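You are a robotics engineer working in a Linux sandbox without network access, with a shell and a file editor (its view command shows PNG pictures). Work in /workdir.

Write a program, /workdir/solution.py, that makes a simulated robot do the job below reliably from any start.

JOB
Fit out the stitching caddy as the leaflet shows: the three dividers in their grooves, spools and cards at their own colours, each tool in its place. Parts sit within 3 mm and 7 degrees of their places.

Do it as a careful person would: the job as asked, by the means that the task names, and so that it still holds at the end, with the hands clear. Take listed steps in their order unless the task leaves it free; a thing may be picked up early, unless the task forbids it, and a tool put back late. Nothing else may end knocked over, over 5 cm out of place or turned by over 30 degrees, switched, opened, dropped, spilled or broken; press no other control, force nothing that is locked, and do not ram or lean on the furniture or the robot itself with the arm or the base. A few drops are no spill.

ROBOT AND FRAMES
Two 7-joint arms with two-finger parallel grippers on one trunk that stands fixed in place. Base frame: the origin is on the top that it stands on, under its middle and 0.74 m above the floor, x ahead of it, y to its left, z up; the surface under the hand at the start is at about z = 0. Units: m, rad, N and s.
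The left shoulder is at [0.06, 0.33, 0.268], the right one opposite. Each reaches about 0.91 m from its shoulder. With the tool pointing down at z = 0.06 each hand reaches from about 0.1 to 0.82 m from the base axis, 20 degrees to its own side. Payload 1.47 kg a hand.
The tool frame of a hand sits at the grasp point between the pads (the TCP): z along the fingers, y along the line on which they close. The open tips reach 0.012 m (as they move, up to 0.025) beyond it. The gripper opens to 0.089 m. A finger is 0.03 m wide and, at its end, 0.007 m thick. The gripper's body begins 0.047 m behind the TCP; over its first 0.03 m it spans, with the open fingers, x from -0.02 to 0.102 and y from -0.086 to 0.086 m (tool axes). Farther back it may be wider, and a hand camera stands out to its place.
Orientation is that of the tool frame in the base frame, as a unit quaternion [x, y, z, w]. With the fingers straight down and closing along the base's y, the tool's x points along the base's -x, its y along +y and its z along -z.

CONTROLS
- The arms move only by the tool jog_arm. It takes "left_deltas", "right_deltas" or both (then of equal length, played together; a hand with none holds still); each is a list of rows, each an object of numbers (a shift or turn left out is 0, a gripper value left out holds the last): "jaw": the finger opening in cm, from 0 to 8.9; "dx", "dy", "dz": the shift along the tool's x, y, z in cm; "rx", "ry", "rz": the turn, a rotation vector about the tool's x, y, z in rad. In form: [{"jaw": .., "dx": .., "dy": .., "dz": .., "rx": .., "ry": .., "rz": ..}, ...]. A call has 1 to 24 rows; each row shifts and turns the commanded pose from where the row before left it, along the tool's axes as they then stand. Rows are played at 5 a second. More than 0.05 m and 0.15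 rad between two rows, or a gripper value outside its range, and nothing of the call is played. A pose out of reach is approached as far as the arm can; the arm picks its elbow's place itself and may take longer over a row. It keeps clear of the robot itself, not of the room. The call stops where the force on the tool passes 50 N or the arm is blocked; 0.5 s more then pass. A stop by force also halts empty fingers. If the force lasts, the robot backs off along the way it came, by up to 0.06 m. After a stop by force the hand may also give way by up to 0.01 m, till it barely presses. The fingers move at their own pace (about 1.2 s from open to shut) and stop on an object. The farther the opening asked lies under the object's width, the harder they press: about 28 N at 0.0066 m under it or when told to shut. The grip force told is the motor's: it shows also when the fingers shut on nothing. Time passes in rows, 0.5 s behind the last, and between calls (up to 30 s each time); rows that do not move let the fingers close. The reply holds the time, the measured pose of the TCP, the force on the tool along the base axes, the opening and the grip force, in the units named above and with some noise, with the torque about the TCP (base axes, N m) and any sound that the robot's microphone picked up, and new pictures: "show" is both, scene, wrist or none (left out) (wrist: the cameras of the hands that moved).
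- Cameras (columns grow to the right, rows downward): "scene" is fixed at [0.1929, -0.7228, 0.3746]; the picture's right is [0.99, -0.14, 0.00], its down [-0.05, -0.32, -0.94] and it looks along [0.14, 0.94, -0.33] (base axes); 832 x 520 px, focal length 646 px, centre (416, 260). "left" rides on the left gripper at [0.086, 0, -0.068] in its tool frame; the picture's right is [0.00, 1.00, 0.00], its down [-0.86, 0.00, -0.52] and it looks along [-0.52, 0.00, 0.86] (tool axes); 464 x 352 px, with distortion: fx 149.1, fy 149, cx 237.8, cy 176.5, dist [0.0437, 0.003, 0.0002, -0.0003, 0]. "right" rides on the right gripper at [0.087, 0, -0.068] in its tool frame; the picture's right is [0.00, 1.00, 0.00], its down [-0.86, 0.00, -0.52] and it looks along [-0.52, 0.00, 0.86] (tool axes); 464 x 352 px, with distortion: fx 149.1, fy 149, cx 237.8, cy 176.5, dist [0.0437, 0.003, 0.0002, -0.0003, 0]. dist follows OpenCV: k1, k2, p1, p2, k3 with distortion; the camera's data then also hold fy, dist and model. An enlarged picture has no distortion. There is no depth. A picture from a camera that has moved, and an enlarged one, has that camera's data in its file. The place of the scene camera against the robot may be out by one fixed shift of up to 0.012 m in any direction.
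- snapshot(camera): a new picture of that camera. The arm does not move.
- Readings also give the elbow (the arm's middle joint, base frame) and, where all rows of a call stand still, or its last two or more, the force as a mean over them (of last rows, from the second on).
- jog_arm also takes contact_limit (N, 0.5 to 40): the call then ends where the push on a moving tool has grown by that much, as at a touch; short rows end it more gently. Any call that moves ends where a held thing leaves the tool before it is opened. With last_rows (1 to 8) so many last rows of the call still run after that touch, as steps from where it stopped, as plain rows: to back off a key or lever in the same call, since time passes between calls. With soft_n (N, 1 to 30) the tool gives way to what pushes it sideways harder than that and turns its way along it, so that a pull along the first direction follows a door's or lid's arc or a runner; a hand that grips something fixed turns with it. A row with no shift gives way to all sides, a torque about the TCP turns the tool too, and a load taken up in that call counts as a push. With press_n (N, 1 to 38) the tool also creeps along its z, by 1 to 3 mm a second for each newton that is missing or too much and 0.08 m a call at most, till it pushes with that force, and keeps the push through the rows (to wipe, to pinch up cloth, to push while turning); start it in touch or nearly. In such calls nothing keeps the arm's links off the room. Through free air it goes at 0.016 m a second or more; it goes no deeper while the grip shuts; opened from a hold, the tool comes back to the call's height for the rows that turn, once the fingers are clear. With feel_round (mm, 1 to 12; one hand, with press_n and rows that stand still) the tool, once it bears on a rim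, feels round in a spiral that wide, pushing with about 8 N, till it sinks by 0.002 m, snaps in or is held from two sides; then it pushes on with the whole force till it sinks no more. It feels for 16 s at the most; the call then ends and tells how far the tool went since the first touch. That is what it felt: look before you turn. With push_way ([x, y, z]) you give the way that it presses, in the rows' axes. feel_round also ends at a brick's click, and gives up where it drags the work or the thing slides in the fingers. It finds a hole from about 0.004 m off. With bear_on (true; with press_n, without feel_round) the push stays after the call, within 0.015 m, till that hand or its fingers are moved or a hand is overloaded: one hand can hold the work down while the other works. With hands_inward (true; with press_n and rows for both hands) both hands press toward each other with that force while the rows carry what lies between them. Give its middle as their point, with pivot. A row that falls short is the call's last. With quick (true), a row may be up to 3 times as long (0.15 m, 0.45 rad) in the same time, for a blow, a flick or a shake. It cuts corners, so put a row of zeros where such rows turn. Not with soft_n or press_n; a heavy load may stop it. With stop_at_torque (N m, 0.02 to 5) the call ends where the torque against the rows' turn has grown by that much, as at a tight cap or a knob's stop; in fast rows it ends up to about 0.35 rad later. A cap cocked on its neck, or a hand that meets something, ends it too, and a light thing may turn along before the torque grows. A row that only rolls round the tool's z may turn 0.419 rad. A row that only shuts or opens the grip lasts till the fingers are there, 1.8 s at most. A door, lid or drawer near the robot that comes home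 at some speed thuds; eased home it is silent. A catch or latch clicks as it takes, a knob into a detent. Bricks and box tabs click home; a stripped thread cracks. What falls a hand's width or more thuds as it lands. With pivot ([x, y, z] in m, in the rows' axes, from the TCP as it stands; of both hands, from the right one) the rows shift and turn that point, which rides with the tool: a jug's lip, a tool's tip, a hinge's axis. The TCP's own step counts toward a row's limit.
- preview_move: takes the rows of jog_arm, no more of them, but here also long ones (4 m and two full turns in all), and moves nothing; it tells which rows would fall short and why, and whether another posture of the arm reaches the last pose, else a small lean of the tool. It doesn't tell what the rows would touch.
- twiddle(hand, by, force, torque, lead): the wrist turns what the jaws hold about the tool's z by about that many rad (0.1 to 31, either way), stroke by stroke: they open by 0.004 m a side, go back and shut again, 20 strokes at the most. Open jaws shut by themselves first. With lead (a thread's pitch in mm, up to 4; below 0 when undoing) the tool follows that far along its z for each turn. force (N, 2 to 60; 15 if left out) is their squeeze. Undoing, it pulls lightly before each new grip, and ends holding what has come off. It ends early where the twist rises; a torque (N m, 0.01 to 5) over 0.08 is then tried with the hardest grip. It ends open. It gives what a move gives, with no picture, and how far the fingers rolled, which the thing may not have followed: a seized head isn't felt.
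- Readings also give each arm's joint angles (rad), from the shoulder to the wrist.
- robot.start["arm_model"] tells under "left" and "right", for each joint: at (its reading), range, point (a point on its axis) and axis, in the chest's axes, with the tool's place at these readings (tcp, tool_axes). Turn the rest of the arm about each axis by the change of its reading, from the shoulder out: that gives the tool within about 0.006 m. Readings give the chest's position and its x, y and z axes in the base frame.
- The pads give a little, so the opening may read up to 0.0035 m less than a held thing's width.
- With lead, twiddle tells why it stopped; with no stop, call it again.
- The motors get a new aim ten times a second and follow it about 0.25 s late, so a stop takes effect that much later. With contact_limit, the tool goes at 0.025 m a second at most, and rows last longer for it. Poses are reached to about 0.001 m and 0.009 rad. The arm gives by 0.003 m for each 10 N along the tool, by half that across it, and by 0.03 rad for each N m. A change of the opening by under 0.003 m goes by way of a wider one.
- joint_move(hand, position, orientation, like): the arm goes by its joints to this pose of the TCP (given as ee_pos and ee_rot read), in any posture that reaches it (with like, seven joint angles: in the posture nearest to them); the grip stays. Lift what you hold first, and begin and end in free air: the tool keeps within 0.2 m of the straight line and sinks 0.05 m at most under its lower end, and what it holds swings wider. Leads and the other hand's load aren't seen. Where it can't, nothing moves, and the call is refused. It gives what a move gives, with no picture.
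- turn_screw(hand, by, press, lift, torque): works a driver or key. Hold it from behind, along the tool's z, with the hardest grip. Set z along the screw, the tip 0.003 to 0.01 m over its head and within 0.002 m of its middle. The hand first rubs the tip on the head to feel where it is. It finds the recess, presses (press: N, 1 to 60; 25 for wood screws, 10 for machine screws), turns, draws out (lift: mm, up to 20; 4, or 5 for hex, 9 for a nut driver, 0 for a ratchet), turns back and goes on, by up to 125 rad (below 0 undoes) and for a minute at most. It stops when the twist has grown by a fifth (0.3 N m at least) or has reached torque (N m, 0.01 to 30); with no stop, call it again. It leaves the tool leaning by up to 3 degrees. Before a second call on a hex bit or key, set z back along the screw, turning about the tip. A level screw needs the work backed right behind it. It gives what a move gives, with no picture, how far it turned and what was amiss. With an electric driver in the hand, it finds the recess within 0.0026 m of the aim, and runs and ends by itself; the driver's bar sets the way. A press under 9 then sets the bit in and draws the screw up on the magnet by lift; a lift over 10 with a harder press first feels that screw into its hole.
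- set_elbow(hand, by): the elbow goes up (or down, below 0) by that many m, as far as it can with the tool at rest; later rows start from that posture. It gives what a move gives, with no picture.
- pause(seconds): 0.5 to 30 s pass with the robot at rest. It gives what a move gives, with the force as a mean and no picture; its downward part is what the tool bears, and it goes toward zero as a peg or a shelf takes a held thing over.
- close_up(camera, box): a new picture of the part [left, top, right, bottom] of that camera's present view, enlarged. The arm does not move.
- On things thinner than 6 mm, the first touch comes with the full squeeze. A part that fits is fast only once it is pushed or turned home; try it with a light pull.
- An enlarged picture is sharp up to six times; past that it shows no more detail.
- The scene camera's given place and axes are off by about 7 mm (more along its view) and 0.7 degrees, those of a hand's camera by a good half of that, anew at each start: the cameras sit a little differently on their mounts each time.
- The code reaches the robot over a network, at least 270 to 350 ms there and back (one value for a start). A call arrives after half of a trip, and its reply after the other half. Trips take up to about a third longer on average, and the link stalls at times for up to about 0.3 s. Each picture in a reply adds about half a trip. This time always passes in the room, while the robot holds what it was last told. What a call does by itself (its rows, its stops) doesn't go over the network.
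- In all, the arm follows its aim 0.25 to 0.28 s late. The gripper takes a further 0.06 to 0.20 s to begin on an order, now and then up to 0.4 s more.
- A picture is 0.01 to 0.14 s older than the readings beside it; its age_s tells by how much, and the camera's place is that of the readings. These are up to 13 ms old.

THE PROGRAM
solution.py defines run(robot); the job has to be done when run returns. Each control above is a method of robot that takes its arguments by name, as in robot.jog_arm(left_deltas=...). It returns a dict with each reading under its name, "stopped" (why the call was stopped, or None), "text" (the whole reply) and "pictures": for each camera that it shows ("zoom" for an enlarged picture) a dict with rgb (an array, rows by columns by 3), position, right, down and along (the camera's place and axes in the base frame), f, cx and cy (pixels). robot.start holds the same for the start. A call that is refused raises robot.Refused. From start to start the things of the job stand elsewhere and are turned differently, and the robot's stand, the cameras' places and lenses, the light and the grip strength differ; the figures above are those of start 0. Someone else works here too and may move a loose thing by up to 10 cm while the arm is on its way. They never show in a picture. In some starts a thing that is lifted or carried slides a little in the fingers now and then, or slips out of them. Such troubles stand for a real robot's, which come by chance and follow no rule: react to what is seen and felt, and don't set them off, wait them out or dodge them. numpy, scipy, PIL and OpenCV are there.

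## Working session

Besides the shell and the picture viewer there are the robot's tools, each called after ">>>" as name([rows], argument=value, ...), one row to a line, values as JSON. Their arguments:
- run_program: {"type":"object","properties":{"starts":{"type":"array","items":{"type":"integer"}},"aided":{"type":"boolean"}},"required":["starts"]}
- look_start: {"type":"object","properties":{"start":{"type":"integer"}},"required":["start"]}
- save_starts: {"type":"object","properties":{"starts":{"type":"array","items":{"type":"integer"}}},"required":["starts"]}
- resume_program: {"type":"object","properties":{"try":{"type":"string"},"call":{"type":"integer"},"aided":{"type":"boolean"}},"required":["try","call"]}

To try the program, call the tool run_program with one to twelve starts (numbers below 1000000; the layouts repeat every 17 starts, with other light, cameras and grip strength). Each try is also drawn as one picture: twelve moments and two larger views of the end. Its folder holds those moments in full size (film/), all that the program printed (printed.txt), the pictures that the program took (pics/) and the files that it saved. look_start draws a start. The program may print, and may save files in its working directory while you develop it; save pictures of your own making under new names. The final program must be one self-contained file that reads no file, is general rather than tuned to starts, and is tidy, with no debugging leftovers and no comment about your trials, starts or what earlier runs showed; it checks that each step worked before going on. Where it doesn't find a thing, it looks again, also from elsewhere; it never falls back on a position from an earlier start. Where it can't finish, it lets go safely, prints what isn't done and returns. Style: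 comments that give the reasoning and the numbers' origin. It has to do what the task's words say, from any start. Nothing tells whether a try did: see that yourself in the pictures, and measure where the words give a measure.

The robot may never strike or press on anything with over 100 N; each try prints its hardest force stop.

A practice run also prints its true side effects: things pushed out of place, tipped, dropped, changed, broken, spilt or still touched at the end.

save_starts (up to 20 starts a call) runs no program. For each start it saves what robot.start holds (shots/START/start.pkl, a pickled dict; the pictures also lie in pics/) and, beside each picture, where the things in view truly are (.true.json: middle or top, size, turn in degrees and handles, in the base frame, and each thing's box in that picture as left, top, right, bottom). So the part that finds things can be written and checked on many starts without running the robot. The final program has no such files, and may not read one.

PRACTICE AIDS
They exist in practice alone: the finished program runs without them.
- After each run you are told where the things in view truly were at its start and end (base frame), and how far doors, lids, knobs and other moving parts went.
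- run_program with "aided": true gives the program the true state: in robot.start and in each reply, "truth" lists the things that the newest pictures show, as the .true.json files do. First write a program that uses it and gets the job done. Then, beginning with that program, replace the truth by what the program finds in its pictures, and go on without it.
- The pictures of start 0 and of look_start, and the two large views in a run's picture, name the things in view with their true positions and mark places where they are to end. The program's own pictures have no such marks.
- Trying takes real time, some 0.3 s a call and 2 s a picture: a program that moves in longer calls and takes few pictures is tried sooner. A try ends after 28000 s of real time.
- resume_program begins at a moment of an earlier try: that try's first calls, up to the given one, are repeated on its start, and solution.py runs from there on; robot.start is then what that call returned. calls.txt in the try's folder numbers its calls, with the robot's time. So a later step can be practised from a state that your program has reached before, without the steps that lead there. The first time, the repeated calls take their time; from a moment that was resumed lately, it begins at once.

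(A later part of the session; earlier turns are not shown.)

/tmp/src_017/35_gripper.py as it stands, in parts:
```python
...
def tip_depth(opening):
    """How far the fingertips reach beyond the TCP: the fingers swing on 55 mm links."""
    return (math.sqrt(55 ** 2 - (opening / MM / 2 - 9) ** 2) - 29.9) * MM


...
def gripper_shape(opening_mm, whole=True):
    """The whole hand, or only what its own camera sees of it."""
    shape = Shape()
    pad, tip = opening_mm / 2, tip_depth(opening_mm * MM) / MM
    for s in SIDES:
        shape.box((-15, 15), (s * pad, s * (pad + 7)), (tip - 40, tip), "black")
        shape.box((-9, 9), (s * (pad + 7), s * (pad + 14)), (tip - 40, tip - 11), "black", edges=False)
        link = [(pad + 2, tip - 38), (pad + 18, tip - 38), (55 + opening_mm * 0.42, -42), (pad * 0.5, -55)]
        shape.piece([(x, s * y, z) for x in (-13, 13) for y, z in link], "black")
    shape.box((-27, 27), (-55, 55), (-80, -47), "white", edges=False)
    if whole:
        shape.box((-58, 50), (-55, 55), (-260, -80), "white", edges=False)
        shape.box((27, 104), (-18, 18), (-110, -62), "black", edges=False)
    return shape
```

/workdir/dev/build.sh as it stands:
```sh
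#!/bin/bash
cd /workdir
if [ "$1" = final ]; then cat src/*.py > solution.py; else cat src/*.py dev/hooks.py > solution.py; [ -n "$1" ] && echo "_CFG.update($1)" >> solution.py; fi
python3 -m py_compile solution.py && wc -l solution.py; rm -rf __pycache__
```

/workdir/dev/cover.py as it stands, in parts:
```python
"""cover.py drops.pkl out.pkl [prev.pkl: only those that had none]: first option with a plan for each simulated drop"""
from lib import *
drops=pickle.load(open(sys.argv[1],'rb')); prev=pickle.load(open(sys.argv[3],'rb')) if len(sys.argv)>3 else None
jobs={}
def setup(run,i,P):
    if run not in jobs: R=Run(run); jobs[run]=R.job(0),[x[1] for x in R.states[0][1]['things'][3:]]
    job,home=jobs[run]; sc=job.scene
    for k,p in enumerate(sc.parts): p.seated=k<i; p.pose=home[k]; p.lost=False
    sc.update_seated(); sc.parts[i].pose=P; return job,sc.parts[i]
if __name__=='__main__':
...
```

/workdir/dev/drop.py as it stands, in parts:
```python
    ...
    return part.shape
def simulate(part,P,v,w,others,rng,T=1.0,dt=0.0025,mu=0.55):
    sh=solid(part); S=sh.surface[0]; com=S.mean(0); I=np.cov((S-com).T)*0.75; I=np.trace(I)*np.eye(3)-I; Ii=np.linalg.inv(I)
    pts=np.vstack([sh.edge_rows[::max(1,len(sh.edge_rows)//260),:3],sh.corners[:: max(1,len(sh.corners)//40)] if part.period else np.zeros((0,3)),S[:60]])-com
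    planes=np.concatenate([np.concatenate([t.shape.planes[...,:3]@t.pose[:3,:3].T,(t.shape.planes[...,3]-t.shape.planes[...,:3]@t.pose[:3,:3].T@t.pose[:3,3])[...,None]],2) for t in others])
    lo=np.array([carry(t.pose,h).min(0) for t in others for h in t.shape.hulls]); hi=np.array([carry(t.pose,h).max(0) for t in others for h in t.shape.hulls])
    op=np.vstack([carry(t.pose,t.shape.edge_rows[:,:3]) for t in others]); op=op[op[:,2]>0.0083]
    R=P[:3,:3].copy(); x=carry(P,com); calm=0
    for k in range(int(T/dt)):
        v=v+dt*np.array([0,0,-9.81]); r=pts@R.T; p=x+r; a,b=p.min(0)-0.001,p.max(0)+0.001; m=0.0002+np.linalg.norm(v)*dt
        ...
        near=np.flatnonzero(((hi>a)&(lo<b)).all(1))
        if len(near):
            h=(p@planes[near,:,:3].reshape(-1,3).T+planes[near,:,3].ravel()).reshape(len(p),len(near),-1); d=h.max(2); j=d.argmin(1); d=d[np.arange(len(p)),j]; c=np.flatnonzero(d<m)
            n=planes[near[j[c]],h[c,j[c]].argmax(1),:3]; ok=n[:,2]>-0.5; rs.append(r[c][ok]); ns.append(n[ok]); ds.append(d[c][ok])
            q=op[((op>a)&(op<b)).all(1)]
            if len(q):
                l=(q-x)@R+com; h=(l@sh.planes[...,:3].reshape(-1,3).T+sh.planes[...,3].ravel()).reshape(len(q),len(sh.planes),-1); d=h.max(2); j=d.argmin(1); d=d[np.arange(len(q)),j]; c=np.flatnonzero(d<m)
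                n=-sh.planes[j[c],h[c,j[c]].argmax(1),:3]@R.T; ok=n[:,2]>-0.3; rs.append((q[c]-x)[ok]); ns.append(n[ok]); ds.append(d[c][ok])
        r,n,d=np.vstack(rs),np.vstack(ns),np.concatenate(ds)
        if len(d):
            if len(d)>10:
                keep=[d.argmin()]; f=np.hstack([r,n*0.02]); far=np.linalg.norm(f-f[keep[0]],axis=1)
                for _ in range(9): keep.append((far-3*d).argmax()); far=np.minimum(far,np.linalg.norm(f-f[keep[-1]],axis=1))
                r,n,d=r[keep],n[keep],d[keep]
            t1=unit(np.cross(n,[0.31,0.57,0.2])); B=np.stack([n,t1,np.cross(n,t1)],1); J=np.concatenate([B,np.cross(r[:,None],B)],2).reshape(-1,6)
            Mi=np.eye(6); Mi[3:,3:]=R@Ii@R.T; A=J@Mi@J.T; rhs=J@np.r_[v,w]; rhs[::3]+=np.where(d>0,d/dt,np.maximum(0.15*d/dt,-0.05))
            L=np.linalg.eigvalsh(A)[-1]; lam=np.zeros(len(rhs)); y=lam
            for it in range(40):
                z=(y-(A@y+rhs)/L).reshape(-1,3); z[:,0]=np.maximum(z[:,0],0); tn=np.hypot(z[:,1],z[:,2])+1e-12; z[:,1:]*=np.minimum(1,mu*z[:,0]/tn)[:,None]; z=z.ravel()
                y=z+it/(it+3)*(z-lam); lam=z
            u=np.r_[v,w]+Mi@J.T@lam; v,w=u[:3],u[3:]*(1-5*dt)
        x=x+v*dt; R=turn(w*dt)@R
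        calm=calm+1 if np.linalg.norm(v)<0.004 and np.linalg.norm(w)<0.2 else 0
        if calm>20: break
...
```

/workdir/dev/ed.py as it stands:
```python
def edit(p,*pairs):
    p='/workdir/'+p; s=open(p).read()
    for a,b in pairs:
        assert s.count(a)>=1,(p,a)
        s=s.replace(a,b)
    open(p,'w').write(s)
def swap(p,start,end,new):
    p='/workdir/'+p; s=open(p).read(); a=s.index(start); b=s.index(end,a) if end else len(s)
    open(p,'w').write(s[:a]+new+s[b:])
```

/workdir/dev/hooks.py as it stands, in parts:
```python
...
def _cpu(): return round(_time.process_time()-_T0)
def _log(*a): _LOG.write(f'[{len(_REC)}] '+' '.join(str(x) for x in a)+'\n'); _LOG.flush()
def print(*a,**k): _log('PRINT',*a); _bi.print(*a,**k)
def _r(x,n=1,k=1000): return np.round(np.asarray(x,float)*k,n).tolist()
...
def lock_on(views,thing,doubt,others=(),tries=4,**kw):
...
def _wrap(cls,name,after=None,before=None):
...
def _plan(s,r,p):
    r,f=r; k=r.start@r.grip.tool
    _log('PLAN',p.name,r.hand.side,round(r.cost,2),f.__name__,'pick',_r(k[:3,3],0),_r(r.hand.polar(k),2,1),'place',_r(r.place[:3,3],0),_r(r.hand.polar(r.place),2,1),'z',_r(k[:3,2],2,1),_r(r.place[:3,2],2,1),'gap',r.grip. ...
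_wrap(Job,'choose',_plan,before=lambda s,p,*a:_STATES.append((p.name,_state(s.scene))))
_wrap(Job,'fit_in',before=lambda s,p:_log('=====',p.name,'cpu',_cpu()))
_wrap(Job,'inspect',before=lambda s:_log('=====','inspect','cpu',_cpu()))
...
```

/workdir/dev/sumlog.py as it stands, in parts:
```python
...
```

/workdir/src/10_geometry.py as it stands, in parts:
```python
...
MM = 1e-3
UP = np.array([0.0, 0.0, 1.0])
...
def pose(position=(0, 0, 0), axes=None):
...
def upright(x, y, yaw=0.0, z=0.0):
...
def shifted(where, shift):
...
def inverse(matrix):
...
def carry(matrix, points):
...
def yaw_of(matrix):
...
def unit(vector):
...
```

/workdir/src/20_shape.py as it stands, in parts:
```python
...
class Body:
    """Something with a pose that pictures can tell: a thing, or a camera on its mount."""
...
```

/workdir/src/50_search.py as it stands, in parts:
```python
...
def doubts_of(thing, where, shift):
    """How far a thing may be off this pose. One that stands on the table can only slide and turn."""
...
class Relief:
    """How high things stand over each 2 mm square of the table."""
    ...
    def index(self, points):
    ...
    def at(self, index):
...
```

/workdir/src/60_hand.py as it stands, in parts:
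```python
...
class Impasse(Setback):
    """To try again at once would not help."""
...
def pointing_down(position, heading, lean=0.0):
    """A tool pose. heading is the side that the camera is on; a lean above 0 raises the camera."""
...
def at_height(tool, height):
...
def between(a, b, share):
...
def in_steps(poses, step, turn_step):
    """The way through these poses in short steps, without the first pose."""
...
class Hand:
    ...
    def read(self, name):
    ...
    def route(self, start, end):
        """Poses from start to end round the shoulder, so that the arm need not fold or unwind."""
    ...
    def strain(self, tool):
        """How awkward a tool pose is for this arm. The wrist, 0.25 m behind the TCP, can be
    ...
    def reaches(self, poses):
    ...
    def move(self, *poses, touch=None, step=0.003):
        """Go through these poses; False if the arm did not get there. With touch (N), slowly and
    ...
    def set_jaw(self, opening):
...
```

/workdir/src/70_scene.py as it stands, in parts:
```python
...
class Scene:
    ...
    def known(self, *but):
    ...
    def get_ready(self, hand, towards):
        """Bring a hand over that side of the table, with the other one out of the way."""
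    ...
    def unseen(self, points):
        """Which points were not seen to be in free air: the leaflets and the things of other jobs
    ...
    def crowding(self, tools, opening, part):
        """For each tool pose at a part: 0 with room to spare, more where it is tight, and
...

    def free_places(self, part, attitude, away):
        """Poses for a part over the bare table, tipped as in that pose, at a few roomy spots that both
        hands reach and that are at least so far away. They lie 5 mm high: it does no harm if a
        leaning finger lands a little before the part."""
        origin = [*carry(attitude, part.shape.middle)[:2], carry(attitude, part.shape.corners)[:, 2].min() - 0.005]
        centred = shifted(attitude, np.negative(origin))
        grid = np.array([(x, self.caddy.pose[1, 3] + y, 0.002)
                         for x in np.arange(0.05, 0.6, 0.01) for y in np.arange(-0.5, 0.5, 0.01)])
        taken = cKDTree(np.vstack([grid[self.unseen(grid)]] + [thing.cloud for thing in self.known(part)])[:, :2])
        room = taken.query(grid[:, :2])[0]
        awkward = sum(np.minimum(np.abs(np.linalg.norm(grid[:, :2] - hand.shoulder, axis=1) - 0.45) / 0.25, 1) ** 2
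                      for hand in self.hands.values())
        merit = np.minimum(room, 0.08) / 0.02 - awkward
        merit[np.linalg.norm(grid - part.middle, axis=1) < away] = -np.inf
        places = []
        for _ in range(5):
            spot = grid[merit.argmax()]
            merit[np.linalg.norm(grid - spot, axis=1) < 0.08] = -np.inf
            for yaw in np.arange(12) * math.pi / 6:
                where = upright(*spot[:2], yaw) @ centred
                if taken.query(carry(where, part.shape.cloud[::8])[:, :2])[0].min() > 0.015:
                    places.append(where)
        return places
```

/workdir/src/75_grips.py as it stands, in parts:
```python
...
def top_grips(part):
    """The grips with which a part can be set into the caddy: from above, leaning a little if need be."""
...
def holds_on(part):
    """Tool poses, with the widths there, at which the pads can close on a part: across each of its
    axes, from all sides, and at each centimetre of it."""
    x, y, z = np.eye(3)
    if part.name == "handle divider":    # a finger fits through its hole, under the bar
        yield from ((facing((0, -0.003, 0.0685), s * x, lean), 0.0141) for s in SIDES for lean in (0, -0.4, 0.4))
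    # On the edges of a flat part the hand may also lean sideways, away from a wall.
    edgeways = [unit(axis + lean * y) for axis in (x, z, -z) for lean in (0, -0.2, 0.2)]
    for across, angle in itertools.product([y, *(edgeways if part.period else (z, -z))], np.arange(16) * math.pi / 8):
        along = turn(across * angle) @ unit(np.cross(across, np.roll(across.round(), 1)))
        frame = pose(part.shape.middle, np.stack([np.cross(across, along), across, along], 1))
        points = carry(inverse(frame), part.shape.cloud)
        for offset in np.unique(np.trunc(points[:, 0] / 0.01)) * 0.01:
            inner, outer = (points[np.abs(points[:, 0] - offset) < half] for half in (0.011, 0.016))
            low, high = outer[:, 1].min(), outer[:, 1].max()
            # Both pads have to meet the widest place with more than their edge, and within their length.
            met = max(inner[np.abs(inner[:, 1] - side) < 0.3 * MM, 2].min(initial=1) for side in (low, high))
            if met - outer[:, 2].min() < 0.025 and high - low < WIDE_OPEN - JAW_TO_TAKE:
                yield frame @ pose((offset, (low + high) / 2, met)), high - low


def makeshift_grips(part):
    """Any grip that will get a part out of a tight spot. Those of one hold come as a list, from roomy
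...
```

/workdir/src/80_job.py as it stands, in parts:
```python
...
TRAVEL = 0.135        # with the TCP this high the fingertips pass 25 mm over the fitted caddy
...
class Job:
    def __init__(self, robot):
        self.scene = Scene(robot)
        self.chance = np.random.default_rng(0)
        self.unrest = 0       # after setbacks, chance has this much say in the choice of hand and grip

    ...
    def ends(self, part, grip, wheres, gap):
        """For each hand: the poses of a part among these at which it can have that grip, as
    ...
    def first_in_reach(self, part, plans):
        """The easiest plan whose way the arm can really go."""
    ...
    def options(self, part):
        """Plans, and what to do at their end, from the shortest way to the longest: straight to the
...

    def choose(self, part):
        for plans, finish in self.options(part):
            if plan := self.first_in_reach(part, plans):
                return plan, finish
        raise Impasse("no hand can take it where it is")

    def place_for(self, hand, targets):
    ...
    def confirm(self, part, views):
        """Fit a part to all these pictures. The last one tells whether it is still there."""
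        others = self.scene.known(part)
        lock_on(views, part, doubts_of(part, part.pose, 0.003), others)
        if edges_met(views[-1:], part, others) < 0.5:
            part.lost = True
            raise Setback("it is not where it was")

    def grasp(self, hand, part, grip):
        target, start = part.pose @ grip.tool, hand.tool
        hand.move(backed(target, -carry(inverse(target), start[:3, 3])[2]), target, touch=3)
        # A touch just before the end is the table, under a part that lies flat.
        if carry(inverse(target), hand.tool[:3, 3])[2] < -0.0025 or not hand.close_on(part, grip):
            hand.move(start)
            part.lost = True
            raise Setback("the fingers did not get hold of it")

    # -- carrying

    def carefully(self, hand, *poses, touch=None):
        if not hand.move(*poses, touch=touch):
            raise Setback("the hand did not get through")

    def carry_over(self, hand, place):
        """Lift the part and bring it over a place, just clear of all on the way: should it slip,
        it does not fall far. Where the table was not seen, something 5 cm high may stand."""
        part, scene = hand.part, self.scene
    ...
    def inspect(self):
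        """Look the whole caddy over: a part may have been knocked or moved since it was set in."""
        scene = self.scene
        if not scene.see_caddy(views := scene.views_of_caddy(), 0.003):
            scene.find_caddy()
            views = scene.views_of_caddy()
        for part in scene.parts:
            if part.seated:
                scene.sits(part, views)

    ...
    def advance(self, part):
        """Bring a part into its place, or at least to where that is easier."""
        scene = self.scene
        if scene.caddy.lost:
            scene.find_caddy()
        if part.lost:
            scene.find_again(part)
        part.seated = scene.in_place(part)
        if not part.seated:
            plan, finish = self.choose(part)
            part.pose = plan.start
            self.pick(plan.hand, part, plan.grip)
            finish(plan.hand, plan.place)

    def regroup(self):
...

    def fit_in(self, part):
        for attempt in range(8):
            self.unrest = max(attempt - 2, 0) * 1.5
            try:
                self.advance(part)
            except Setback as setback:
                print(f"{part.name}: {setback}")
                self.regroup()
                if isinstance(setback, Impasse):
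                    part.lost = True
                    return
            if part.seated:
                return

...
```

View /workdir/dev/a.png

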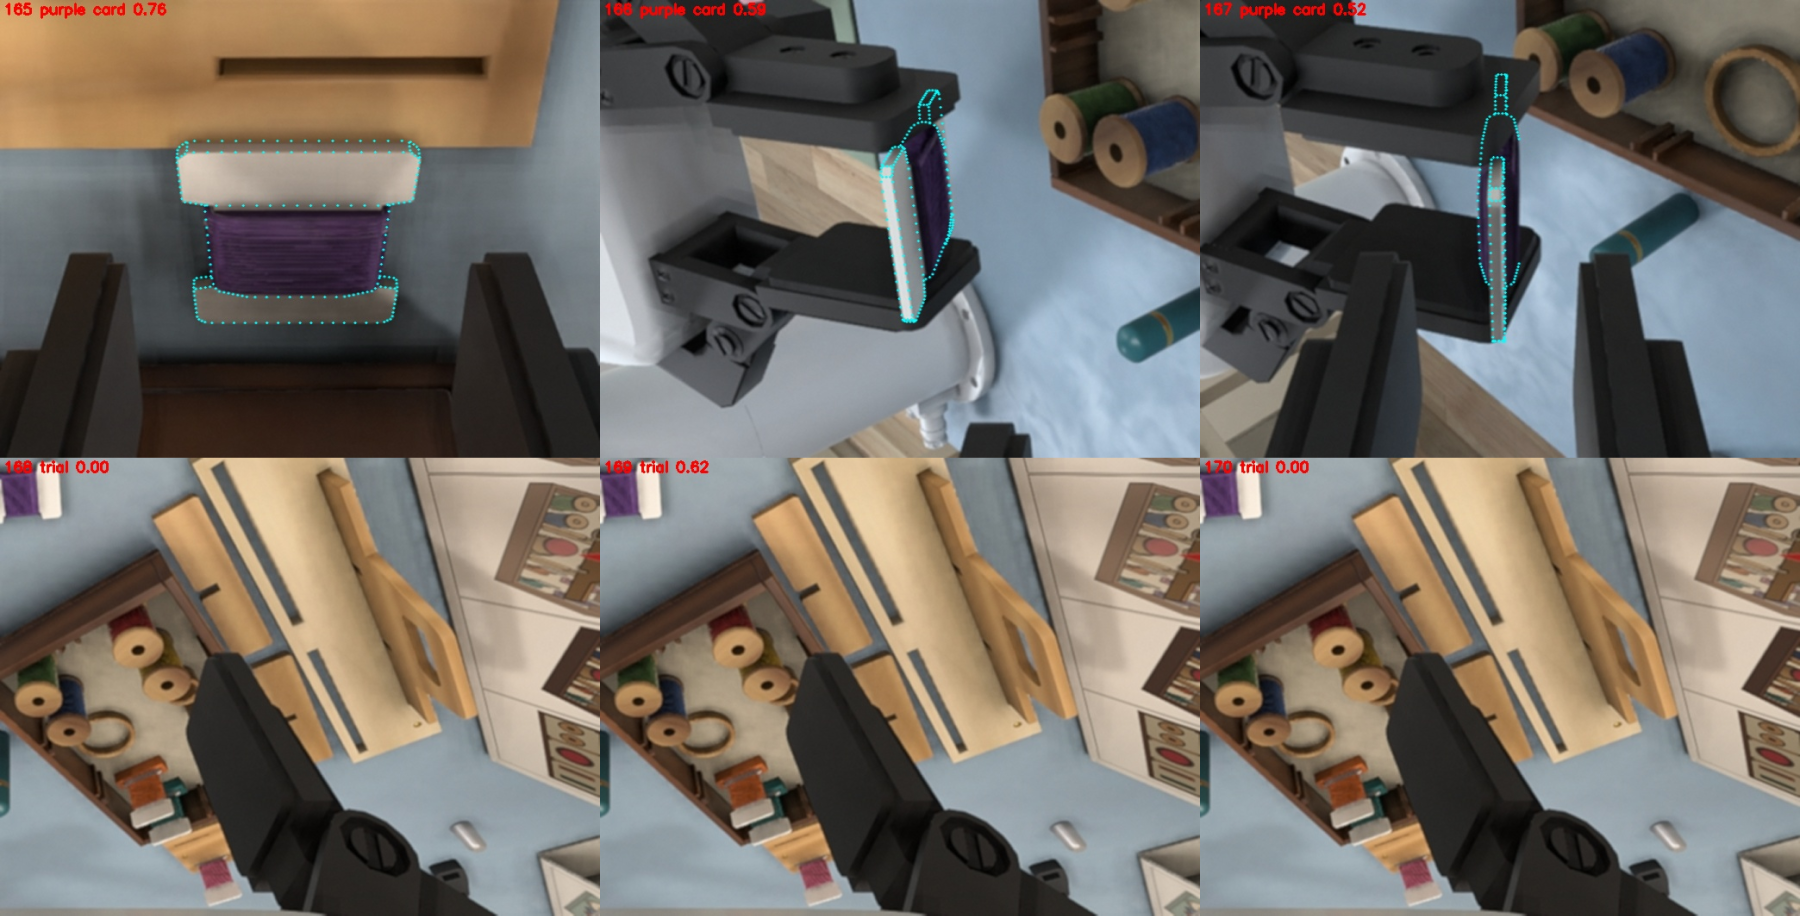

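```bash
cd /workdir; python3 - <<'EOF'
import sys; sys.path.insert(0,'/workdir/dev')
from ed import *
edit('src/35_gripper.py',("(s * (pad + 7), s * (pad + 14))","(s * (pad + 7), s * (pad + 13))"))
edit('src/70_scene.py',("""    def free_places(self""","""    def slides(self, part):
        \"\"\"The straight ways along which a part can slide into more room, as (gain, shift). The gain
        is in the mean distance from the part to what stands higher than its underside.\"\"\"
        others, points = self.known(part), part.cloud[::len(part.cloud) // 150]
        relief, cloud = Relief(others), np.vstack([thing.cloud for thing in others])
        walls = cKDTree(cloud[cloud[:, 2] > points[:, 2].min() + 0.004, :2])
        longest = part.pose[:3, 0 if part.shape.size > 0.1 else 2]
        result = []
        for yaw, eighth in itertools.product((math.atan2(longest[1], longest[0]), yaw_of(self.caddy.pose)), range(8)):
            shifts = np.outer(np.arange(0, 0.2, 0.004), upright(0, 0, yaw + eighth * math.pi / 4)[:3, 0])
            swept = points + shifts[:, None]
            # What it touches at the start does not count against it.
            caught = ((relief.at(relief.index(swept)) > swept[..., 2] + 0.003) | self.unseen(swept * (1, 1, 0))).sum(1)
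            free = np.logical_and.accumulate(caught <= caught[0] + 4)
            room = np.minimum(walls.query(swept[free][..., :2])[0], 0.025).mean(1)
            best = (room - 0.01 * np.linalg.norm(shifts[free], axis=1)).argmax()
            result.append((room[best] - room[0], shifts[best]))
        return [slide for slide in result if slide[0] > 0.2 * MM]

    def free_places(self"""))
open('/workdir/src/75_grips.py','a').write('''

def fingers_behind(part, way):
    """Tool poses and openings that put one finger just behind a part, to push it this way. With the
    hand open, the other finger can stand beyond a wall."""
    frame = pose(part.middle * (1, 1, 0), np.stack([way, np.cross(UP, way), UP], 1))
    x, y, z = carry(inverse(frame), part.cloud).T
    for aside, quarter, (opening, finger) in itertools.product((0, -0.01, 0.01), range(4), ((0, 0), (0.06, -1), (0.06, 1))):
        tool = pointing_down((0, 0, tip_depth(opening)), quarter * math.pi / 2)
        band = np.abs(y - aside) < (0.016 if quarter % 2 else 0.008)
        if band.any() and (quarter % 2 == 0 or finger * tool[0, 1] >= 0):
            rear = band & (x < x[band].min() + 0.003)
            for tip in np.median(z[rear]) - np.array([0.006, 0.003, 0.001]):
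                # Across its width the finger reaches 15 mm; across its thickness 7 mm, and higher up 13.
                reach = np.where(z > tip + 0.01, 0.013, 0.007) if quarter % 2 else 0.015
                behind = (x - reach)[band & (z > tip - MM)].min() - 1.5 * MM
                centre = finger * tool[:3, 1] * (opening / 2 + 0.0035 * (quarter % 2 == 0))
                yield frame @ shifted(tool, np.array([behind, aside, tip]) - centre), opening
''')
edit('src/80_job.py',
("""    def choose(self, part):
        for plans, finish in self.options(part):
            if plan := self.first_in_reach(part, plans):
                return plan, finish
        raise Impasse("no hand can take it where it is")
""","""    def pushes(self, part):
        \"\"\"The ways to push a part into more room, the best first, as (hand, opening, start, end).\"\"\"
        scene, result = self.scene, []
        for gain, shift in scene.slides(part):
            for start, opening in fingers_behind(part, unit(shift)):
                hand = min(scene.hands.values(), key=lambda hand: hand.strain(start))
                cost = hand.strain(start) + scene.crowding([start], opening, None)[0]
                if cost < math.inf:
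                    way = in_steps([start, shifted(start, shift)], 0.004, 1)
                    clear = np.logical_and.accumulate(scene.crowding(way, opening, part) < math.inf).sum()
                    if clear > 1:
                        cost += self.chance.uniform(0, self.unrest) - 4 * math.log(gain * clear / len(way))
                        result.append((cost, hand, opening, start, way[clear - 1]))
        return [push[1:] for push in sorted(result, key=lambda push: push[0])]

    def choose(self, part):
        for plans, finish in self.options(part):
            if plan := self.first_in_reach(part, plans):
                return plan, finish
        return None, None
"""),
("""    # -- carrying
""","""    def push_free(self, part):
        \"\"\"Push a part that no hand can take, so that it lies otherwise.\"\"\"
        for hand, opening, start, end in self.pushes(part)[:20]:
            self.scene.get_ready(hand, start)
            way = hand.route(hand.tool, at_height(start, TRAVEL))
            if hand.reaches(way + [start, end]):
                hand.set_jaw(opening)
                self.carefully(hand, *way)
                part.lost = self.scene.caddy.lost = True    # the caddy may give way as well
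                if hand.move(start, touch=3) and hand.move(end, touch=4):
                    part.pose = shifted(part.pose, end[:3, 3] - start[:3, 3])
                hand.move(between(hand.tool, at_height(start, hand.tool[2, 3]), 0.1), at_height(hand.tool, TRAVEL), touch=8)
                return
        raise Impasse("no hand can take it where it is")

    # -- carrying
"""),
("""            plan, finish = self.choose(part)
            part.pose = plan.start
""","""            plan, finish = self.choose(part)
            if not plan:
                return self.push_free(part)
            part.pose = plan.start
"""),
("""        others = self.scene.known(part)
        lock_on(views, part, doubts_of(part, part.pose, 0.003), others)
""","""        holders = [Body(gripper_shape(round(hand.read("opening") / MM)), hand.tool)
                   for hand in self.scene.hands.values() if hand.part]
        others = self.scene.known(part) + holders
        lock_on(views, part, doubts_of(part, part.pose, 0.003), others)
"""))
edit('dev/drop.py',
("def simulate(part,P,v,w,others,rng,T=1.0,dt=0.0025,mu=0.55):","def simulate(part,P,v,w,others,rng,T=1.0,dt=0.0025,mu=0.55,push=None):"),
("""        r,n,d=np.vstack(rs),np.vstack(ns),np.concatenate(ds)
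""","""        r,n,d=np.vstack(rs),np.vstack(ns),np.concatenate(ds); vo=np.zeros((len(d),3))
        if push:
            g,t0,t1=push; L=math.dist(t0[:3,3],t1[:3,3]); way=unit(t1[:3,3]-t0[:3,3]); tool=shifted(t0,way*0.08*k*dt)
            l=carry(inverse(tool),p); h=(l@g.planes[...,:3].reshape(-1,3).T+g.planes[...,3].ravel()).reshape(len(p),len(g.planes),-1); e=h.max(2); j=e.argmin(1); e=e[np.arange(len(p)),j]; c=np.flatnonzero(e<m+0.0002)
            r=np.vstack([r,p[c]-x]); n=np.vstack([n,g.planes[j[c],h[c,j[c]].argmax(1),:3]@tool[:3,:3].T]); d=np.r_[d,e[c]]; vo=np.vstack([vo,np.tile(way*0.08,(len(c),1))]); calm=0
            if 0.08*k*dt>L or e.min()<-0.0012: push=None
"""),
("r,n,d=r[keep],n[keep],d[keep]","r,n,d,vo=r[keep],n[keep],d[keep],vo[keep]"),
("rhs=J@np.r_[v,w];","rhs=J@np.r_[v,w]-np.einsum('nij,nj->ni',B,vo).ravel();"))
EOF
cat > dev/t_push.py <<'EOF'
from cover import *
from drop import simulate
rng=np.random.default_rng(0)
for n,(run,i,P) in enumerate(drops):
    if prev[n][0]>=0: continue
    job,part=setup(run,i,P); line=f'{n} {part.name} {run[9:]}:'
    for k in range(4):
        t=time.time(); job.unrest=k*1.5; ps=job.pushes(part)
        if not ps: line+=f' no push ({len(job.scene.slides(part))} slides)'; break
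        h,o,a,b=ps[0]; before=part.middle; part.pose=simulate(part,part.pose,np.zeros(3),np.zeros(3),job.scene.known(part),rng,T=3.5,push=(gripper_shape(round(o/MM),False),a,b))
        line+=f' [{len(ps)} o{o} {math.dist(a[:3,3],b[:3,3])*1000:.0f}->{math.dist(before,part.middle)*1000:.0f} {time.time()-t:.0f}s]'
        st=part.pose@part.alike
        if any(any(job.ends(part,f[-1],st,f[-1].gap).values()) for f in makeshift_grips(part)): line+=' FREE'; break
    print(line,flush=True)
EOF
python3 dev/t_push.py /tmp/dropsA.pkl x /tmp/c2A.pkl > /tmp/a.txt 2>&1 & python3 dev/t_push.py /tmp/dropsB.pkl x /tmp/c2B.pkl > /tmp/b.txt 2>&1; wait; cat /tmp/a.txt /tmp/b.txt
```

```text
13 yellow spool 0: no push (8 slides)
38 pincushion 0: no push (4 slides)
54 yellow spool 1: no push (7 slides)
61 teal card 1: [24 o0.06 24->20 5s] FREE
63 orange card 1: [4 o0.06 16->15 15s] FREE
66 purple card 1: no push (6 slides)
67 purple card 1: [54 o0.06 32->16 5s] [42 o0.06 8->2 4s] [44 o0.06 12->7 7s] [30 o0.06 16->16 3s]
68 purple card 1: no push (8 slides)
77 needle case 1: no push (0 slides)
93 yellow spool 2: no push (7 slides)
123 short divider 12: [6 o0 140->139 4s] FREE
128 blue spool 12: no push (8 slides)
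61 orange card 9: no push (2 slides)
70 thimble 9: no push (4 slides)
80 short divider 3: [38 o0 128->56 10s] FREE
99 orange card 3: [4 o0.06 8->5 4s] [6 o0.06 4->3 4s] no push (8 slides)
103 purple card 3: no push (1 slides)
110 thimble 3: [42 o0 108->102 9s] FREE
116 pincushion 3: no push (5 slides)
123 short divider 6: [36 o0 184->48 18s] FREE
```

```bash
cd /workdir; python3 - <<'EOF'
import sys; sys.path.insert(0,'/workdir/dev')
from ed import *
edit('src/75_grips.py',("np.unique(np.trunc(points[:, 0] / 0.01)) * 0.01","np.unique(np.round(points[:, 0] / 0.009)) * 0.009"))
EOF
cat > dev/t_block.py <<'EOF'
from cover import *
for n,(run,i,P) in enumerate(drops):
    if prev[n][0]>=0: continue
    job,part=setup(run,i,P); sc=job.scene; line=f'{n} {part.name} {run[9:]}:'; st=part.pose@part.alike; fam=list(makeshift_grips(part)); t=time.time()
    def free(): return sum(any(job.ends(part,f[-1],st,f[-1].gap).values()) for f in fam)
    f=free(); line+=f' grips {f} {time.time()-t:.0f}s'
    if not f:
        for o in sorted([o for o in sc.parts if o.seated],key=lambda o:cKDTree(o.cloud).query(part.cloud)[0].min())[:3]:
            o.lost=True; f=free(); o.lost=False
            out=any(any(job.ends(o,g,o.pose@o.alike,g.gap).values()) for g in top_grips(o))
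            line+=f' | {o.name} {f} {out}'
    print(line,flush=True)
EOF
python3 dev/t_block.py /tmp/dropsA.pkl x /tmp/c2A.pkl > /tmp/a.txt 2>&1 & python3 dev/t_block.py /tmp/dropsB.pkl x /tmp/c2B.pkl > /tmp/b.txt 2>&1; wait; cat /tmp/a.txt /tmp/b.txt
```

```text
13 yellow spool 0: grips 32 17s
38 pincushion 0: grips 0 5s | short divider 64 False | yellow spool 0 False | red spool 0 True
54 yellow spool 1: grips 0 29s | blue spool 12 True | short divider 36 True | green spool 160 True
61 teal card 1: grips 0 6s | short divider 0 True | short divider 0 True | yellow spool 0 True
63 orange card 1: grips 0 1s | short divider 0 True | teal card 0 True | short divider 0 True
66 purple card 1: grips 0 1s | teal card 8 True | orange card 0 True | short divider 0 True
67 purple card 1: grips 0 1s | teal card 0 True | short divider 0 True | orange card 8 True
68 purple card 1: grips 0 1s | short divider 0 True | teal card 0 True | orange card 0 True
77 needle case 1: grips 0 2s | orange card 0 True | teal card 0 True | purple card 0 True
93 yellow spool 2: grips 36 3s
123 short divider 12: grips 0 1s | short divider 0 True
128 blue spool 12: grips 4 2s
61 orange card 9: grips 0 9s | teal card 0 True | short divider 8 True | short divider 0 True
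70 thimble 9: grips 0 4s | short divider 0 True | short divider 0 True | pink card 0 True
80 short divider 3: grips 4 6s
99 orange card 3: grips 0 3s | short divider 0 True | teal card 0 True | short divider 0 True
103 purple card 3: grips 4 6s
110 thimble 3: grips 0 3s | purple card 0 True | pink card 0 True | short divider 0 True
116 pincushion 3: grips 0 13s | short divider 5 False | needle case 0 True | thimble 2 False
123 short divider 6: grips 0 3s | short divider 0 True
```

```bash
cd /workdir; python3 - <<'EOF'
import sys; sys.path.insert(0,'/workdir/dev')
from ed import *
edit('src/80_job.py',
("""    def fit_in(self, part):
        for attempt in range(8):
""","""    def fit_in(self, part):
        part.lost |= part in self.tried    # it may have been seen wrongly, or have moved since
        self.tried.add(part)
        for attempt in range(8):
"""),
("""                    part.lost = True
                    return
            if part.seated:""","""                    return
            if part.seated:"""),
("""        self.unrest = 0  ""","""        self.tried = set()
        self.unrest = 0  """))
edit('dev/hooks.py',("    r,f=r; k=r.start@r.grip.tool\n","    r,f=r\n    if not r: return _log('PLAN',p.name,'none','0','push','cpu',_cpu())\n    k=r.start@r.grip.tool\n"),
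("'gap',r.grip.gap,","'gap',r.grip.gap,'w',_r(r.grip.width),'gc',round(r.grip.cost,1),"),
("_wrap(Job,'fit_in'","_wrap(Job,'pushes',lambda s,r,p:_log('PUSHES',len(r),[(h.side,o,_r(a[:3,3],0),_r(b[:3,3],0)) for h,o,a,b in r[:2]],'cpu',_cpu()))\n_wrap(Job,'fit_in'"))
EOF
python3 dev/names.py | grep -v "unused local"; dev/build.sh "drop=1.0,budget=1000,only=('short','card'),count=6"
```

```text
unused []
unused methods []
unknown attributes []
long lines 8
2239 solution.py
```

>>> run_program(starts=[4,7,10], aided=true)

```text
start 4: the program ran to its end; ended at 1296 s after 682 calls; force stops 0; side effects: none; picture: runs/021_start4/film.png
truly, at the start (base frame, m): stitching caddy middle [0.297, 0.031, 0.021], turned -75.0 degrees; handle divider middle [0.476, 0.03, 0.037], turned -90.0 degrees; short divider middle [0.43, 0.113, 0.014], turned -90.0 degrees; short divider middle [0.43, -0.053, 0.014], turned -90.0 degrees; silk spool middle [0.436, 0.306, 0.02], turned -176.0 degrees; silk spool middle [0.297, 0.239, 0.02], turned 121.0 degrees; silk spool middle [0.203, 0.352, 0.02], turned -115.0 degrees; silk spool middle [0.369, 0.211, 0.02], turned 7.0 degrees; floss card middle [0.259, -0.203, 0.023], turned -90.0 degrees; floss card middle [0.259, -0.157, 0.023], turned -90.0 degrees; floss card middle [0.331, -0.203, 0.023], turned -90.0 degrees; floss card middle [0.331, -0.157, 0.023], turned -90.0 degrees; barrel pincushion middle [0.032, 0.166, 0.024], turned 94.0 degrees; needle case middle [0.227, -0.25, 0.034], turned -60.0 degrees; steel thimble middle [0.15, -0.19, 0.011], turned -89.0 degrees; caddy leaflet middle [0.616, 0.082, 0.133], turned -87.0 degrees
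truly, at the end (base frame, m): stitching caddy middle [0.298, 0.03, 0.021], turned -76.0 degrees; handle divider middle [0.476, 0.03, 0.037], turned -90.0 degrees; short divider middle [0.288, 0.067, 0.022], turned -166.0 degrees; short divider middle [0.307, -0.006, 0.022], turned -166.0 degrees; silk spool middle [0.436, 0.306, 0.02], turned -176.0 degrees; silk spool middle [0.297, 0.239, 0.02], turned 121.0 degrees; silk spool middle [0.203, 0.352, 0.02], turned -115.0 degrees; silk spool middle [0.369, 0.211, 0.02], turned 7.0 degrees; floss card middle [0.346, -0.018, 0.031], turned 105.0 degrees; floss card middle [0.355, -0.053, 0.031], turned -76.0 degrees; floss card middle [0.277, -0.036, 0.031], turned 104.0 degrees; floss card middle [0.287, -0.071, 0.031], turned 104.0 degrees; barrel pincushion middle [0.032, 0.166, 0.024], turned 94.0 degrees; needle case middle [0.227, -0.25, 0.034], turned -60.0 degrees; steel thimble middle [0.15, -0.19, 0.011], turned -89.0 degrees; caddy leaflet middle [0.616, 0.082, 0.133], turned -87.0 degrees
short divider: let go for practice
short divider: the fingers did not get hold of it
short divider: let go for practice
teal card: let go for practice
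orange card: let go for practice
purple card: let go for practice
pink card: let go for practice
budget

start 7: the program ran to its end; ended at 1896 s after 1001 calls; force stops 0; side effects: none; picture: runs/021_start7/film.png
truly, at the start (base frame, m): stitching caddy middle [0.268, 0.29, 0.021], turned -83.0 degrees; handle divider middle [0.476, 0.33, 0.037], turned -90.0 degrees; short divider middle [0.43, 0.413, 0.014], turned -90.0 degrees; short divider middle [0.43, 0.247, 0.014], turned -90.0 degrees; silk spool middle [0.322, 0.52, 0.02], turned -26.0 degrees; silk spool middle [0.207, 0.46, 0.02], turned -42.0 degrees; silk spool middle [0.113, 0.651, 0.02], turned -85.0 degrees; silk spool middle [0.175, 0.533, 0.02], turned 103.0 degrees; floss card middle [0.259, 0.097, 0.023], turned -90.0 degrees; floss card middle [0.259, 0.143, 0.023], turned -90.0 degrees; floss card middle [0.331, 0.097, 0.023], turned -90.0 degrees; floss card middle [0.331, 0.143, 0.023], turned -90.0 degrees; barrel pincushion middle [0.439, 0.524, 0.024], turned -7.0 degrees; needle case middle [0.454, 0.127, 0.034], turned 60.0 degrees; spindle gear middle [0.375, -0.06, 0.037], turned -90.0 degrees; crank handle middle [0.45, -0.108, 0.02], turned -90.0 degrees
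truly, at the end (base frame, m): stitching caddy middle [0.27, 0.29, 0.021], turned -83.0 degrees; handle divider middle [0.476, 0.33, 0.037], turned -90.0 degrees; short divider middle [0.266, 0.329, 0.022], turned -173.0 degrees; short divider middle [0.275, 0.253, 0.022], turned 7.0 degrees; silk spool middle [0.322, 0.52, 0.02], turned -26.0 degrees; silk spool middle [0.207, 0.46, 0.02], turned -42.0 degrees; silk spool middle [0.113, 0.651, 0.02], turned -85.0 degrees; silk spool middle [0.175, 0.533, 0.02], turned 103.0 degrees; floss card middle [0.259, 0.097, 0.023], turned -90.0 degrees; floss card middle [0.263, 0.159, 0.027], turned -84.0 degrees; floss card middle [0.241, 0.228, 0.031], turned -83.0 degrees; floss card middle [0.244, 0.192, 0.031], turned 97.0 degrees; barrel pincushion middle [0.439, 0.524, 0.024], turned -7.0 degrees; needle case middle [0.454, 0.127, 0.034], turned 60.0 degrees; steel thimble middle [0.141, 0.051, 0.011], turned -139.0 degrees; spindle gear middle [0.375, -0.06, 0.037], turned -90.0 degrees
short divider: let go for practice
short divider: let go for practice
teal card: let go for practice
teal card: it is not where it was
teal card: the fingers did not get hold of it
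teal card: the fingers did not get hold of it
teal card: the fingers did not get hold of it
teal card: the fingers did not get hold of it
teal card: the fingers did not get hold of it
orange card: it is not where it was
orange card: let go for practice
orange card: the fingers did not get hold of it
orange card: the fingers did not get hold of it
orange card: the fingers did not get hold of it
orange card: the fingers did not get hold of it
purple card: let go for practice
budget

start 10: the program ran to its end; ended at 1820 s after 1001 calls; force stops 0; side effects: cd card pink is still touched; picture: runs/021_start10/film.png
truly, at the start (base frame, m): stitching caddy middle [0.323, 0.001, 0.021], turned -91.0 degrees; handle divider middle [0.476, 0.03, 0.037], turned -90.0 degrees; short divider middle [0.43, 0.113, 0.014], turned -90.0 degrees; short divider middle [0.43, -0.053, 0.014], turned -90.0 degrees; silk spool middle [0.377, 0.234, 0.02], turned 179.0 degrees; silk spool middle [0.213, 0.246, 0.02], turned -5.0 degrees; silk spool middle [0.158, 0.168, 0.02], turned -25.0 degrees; floss card middle [0.259, -0.203, 0.023], turned -90.0 degrees; floss card middle [0.259, -0.157, 0.023], turned -90.0 degrees; floss card middle [0.331, -0.203, 0.023], turned -90.0 degrees; floss card middle [0.331, -0.157, 0.023], turned -90.0 degrees; barrel pincushion middle [0.36, 0.292, 0.024], turned -138.0 degrees; needle case middle [0.172, -0.221, 0.034], turned 40.0 degrees; steel thimble middle [0.44, -0.191, 0.011], turned -115.0 degrees; caddy leaflet middle [0.602, 0.031, 0.133], turned -88.0 degrees; spindle gear middle [0.375, -0.36, 0.037], turned -90.0 degrees
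truly, at the end (base frame, m): stitching caddy middle [0.322, 0.0, 0.021], turned -92.0 degrees; handle divider middle [0.476, 0.03, 0.037], turned -90.0 degrees; short divider middle [0.415, 0.102, 0.01], turned -90.0 degrees; short divider middle [0.322, -0.038, 0.022], turned -2.0 degrees; silk spool middle [0.377, 0.234, 0.02], turned 179.0 degrees; silk spool middle [0.213, 0.246, 0.02], turned -5.0 degrees; silk spool middle [0.158, 0.168, 0.02], turned -25.0 degrees; floss card middle [0.359, -0.06, 0.038], turned -92.0 degrees; floss card middle [0.355, -0.096, 0.031], turned -91.0 degrees; floss card middle [0.292, -0.055, 0.026], turned -92.0 degrees; floss card middle [0.283, -0.094, 0.031], turned -92.0 degrees; barrel pincushion middle [0.36, 0.292, 0.024], turned -138.0 degrees; needle case middle [0.172, -0.221, 0.034], turned 40.0 degrees; steel thimble middle [0.44, -0.191, 0.011], turned -115.0 degrees; caddy leaflet middle [0.602, 0.031, 0.133], turned -88.0 degrees; spindle gear middle [0.375, -0.36, 0.037], turned -90.0 degrees
short divider: let go for practice
short divider: no hand can take it where it is
short divider: let go for practice
teal card: let go for practice
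orange card: let go for practice
orange card: it is nowhere to be seen
purple card: let go for practice
purple card: the fingers did not get hold of it
purple card: the fingers did not get hold of it
pink card: let go for practice
budget
```

```bash
cd /workdir; for s in 4 7 10; do python3 dev/sumlog.py 021_start$s | cut -c1-900; done
```

```text
## 021_start4
[45]short divider: right 0.89 set_in #21:91 #22:91 >let go for practice #23:25 #24:24 ? #25:22 ? #26:82 left 7.63 hand_over #27:77 #28:86 S(46.2) >the fingers did not get hold of it #29:21 #30:19 ? #31:21 ? #32:84 right 7.85 hand_over #33:84 #34:86 #35:91 #36:88 c85 #38:81 c81 #40:75 L-0.68,0.63 S(47.8) c86 #42:83 True/0.6/0.5
[196]short divider: right 1.32 set_in #43:91 #44:92 >let go for practice #45:22 #46:30 ? #47:24 #48:33 ? #49:90 right 5.05 hand_over #50:85 #51:89 #52:91 #53:92 c82 #55:85 c81 #57:91 L0.26,0.38 S(70.0) W S(45.5) c85 #59:88 True/0.5/0.6
[298]teal card: right 0.01 set_in #60:94 #61:83 >let go for practice #62:35 #63:46 #64:33 #65:45 #66:30 #67:39 ? ? #68:77 left 7.64 hand_over #69:78 #70:77 #71:63 #72:73 c82 #74:89 c77 #76:85 L0.22,-0.11 S(68.1) c70 #78:85 #79:44 #80:87 True/1.0/0.3
[393]orange card: right 0.04 set_in #81:95 #82:91 >let go for practice #83:38 #84:42 #85:38 #86:32 #87:30 #88:25 ? ? #89:83 left 7.45 hand_over #90:79 #91:77 #92:77 #93:77 S(223.2) c85 #95:88 c84 #97:86 L-0.16,-0.06 S(73.0) c79 #99:84 #100:46 #101:37 True/0.8/0.3
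[490]purple card: right 0.08 set_in #102:95 #103:91 >let go for practice #104:35 #105:40 #106:33 #107:35 #108:27 #109:34 ? ? #110:87 right 7.88 hand_over #111:84 #112:88 #113:77 #114:82 c86 #116:90 c83 #118:80 L0.3,-0.44 S(68.4) c76 #120:81 #121:27 #122:57 True/0.7/0.2
[587]pink card: right 0.33 set_in #123:93 #124:91 >let go for practice #125:36 #126:39 #127:36 #128:34 #129:29 #130:33 ? ? #131:82 left 7.15 hand_over #132:84 #133:75 #134:80 #135:89 c90 #137:95 c81 #139:92 L0.47,0.06 S(67.8) c74 #141:93 #142:52 #143:33 True/0.6/0.3 [682] END cpu 190 MB 332
## 021_start7
[45]short divider: left 2.28 set_in #20:95 #21:90 >let go for practice #22:23 #23:20 ? #24:21 ? #25:92 left 5.82 hand_over #26:80 #27:82 #28:90 #29:88 c83 #31:88 c78 #33:94 L1.03,0.56 S(72.5) W S(47.0) c85 #35:91 True/0.6/0.2
[151]short divider: left 1.85 set_in #36:90 #37:86 >let go for practice #38:22 #39:81 ? #40:88 ? #41:88 left 1.71 set_in #42:92 #43:93 c84 #45:69 c80 #47:75 L1.56,-0.48 S(75.9) W S(49.2) c87 #49:89 True/0.5/0.1
[239]teal card: left 0.4 set_in #50:87 #51:87 >let go for practice #52:32 #53:36 #54:41 #55:30 #56:30 #57:35 ? #58:14 #59:17 #60:24 ? #61:79 left 6.88 hand_over #62:78 #63:75 #64:41 >it is not where it was S(39.4) #65:25 #66:22 #67:29 #68:24 #69:23 #70:24 ? #71:13 #72:16 #73:22 ? #74:75 left 6.88 hand_over #75:83 #76:80 >the fingers did not get hold of it #77:33 #78:39 #79:36 #80:26 #81:30 #82:37 ? #83:16 #84:15 #85:27 ? #86:77 left 7.36 hand_over #87:89 #88:89 >the fingers did not get hold of it #89:41 #90:44 #91:36 #92:27 #93:31 #94:39 ? #95:21 #96:14 #97:26 ? #98:79 left 7.62 hand_over #99:00 #100:59 >the fingers did not get hold of it #101:33 #102:43 #103:39 #104:28 #105:32 #106:39 ? #107:16 #108:15 #109:24 ? #110:76 left 8.28 hand_over #111:90 #112:88 >the fingers did not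 get hold of it #113:34 #114:43 #115:41 #116:24 #117:32 #118:32 ? #119:14 #120:15 #121:21 ? #122:77 left 7.43 han
[643]orange card: left 0.83 set_in #147:23 >it is not where it was #148:45 #149:40 #150:41 #151:31 #152:36 #153:36 ? ? #154:75 left 5.65 hand_over #155:85 #156:86 >let go for practice #157:32 #158:35 #159:27 #160:21 #161:22 #162:32 ? ? #163:77 left 5.52 hand_over #164:80 #165:86 >the fingers did not get hold of it #166:28 #167:28 #168:29 #169:29 #170:27 #171:30 ? ? #172:82 left 6.4 hand_over #173:82 #174:86 >the fingers did not get hold of it #175:30 #176:26 #177:27 #178:26 #179:19 #180:30 ? ? #181:78 left 6.5 hand_over #182:81 #183:82 >the fingers did not get hold of it #184:33 #185:39 #186:27 #187:25 #188:20 #189:31 ? ? #190:82 left 6.54 hand_over #191:81 #192:84 >the fingers did not get hold of it #193:30 #194:31 #195:26 #196:23 #197:19 #198:31 ? ? #199:81 left 7.13 hand_over #200:81 #201:85 #202:78 #203:83 c87 #205:87 c84 #207:83 L0.71,0.96 S(76.0) W S(68.0) c83 #209:79 #210:52 #211:
[985]purple card: left 0.04 set_in #212:87 #213:87 >let go for practice [1001] END cpu 276 MB 329
## 021_start10Traceback (most recent call last):
  File "/workdir/dev/sumlog.py", line 11, in <module>
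    elif 'PLAN' in l: line+=' '+re.search(r'(left|right) [\d.]+ \w+',l).group(0)
                                ^^^^^^^^^^^^^^^^^^^^^^^^^^^^^^^^^^^^^^^^^^^^^
AttributeError: 'NoneType' object has no attribute 'group'
```

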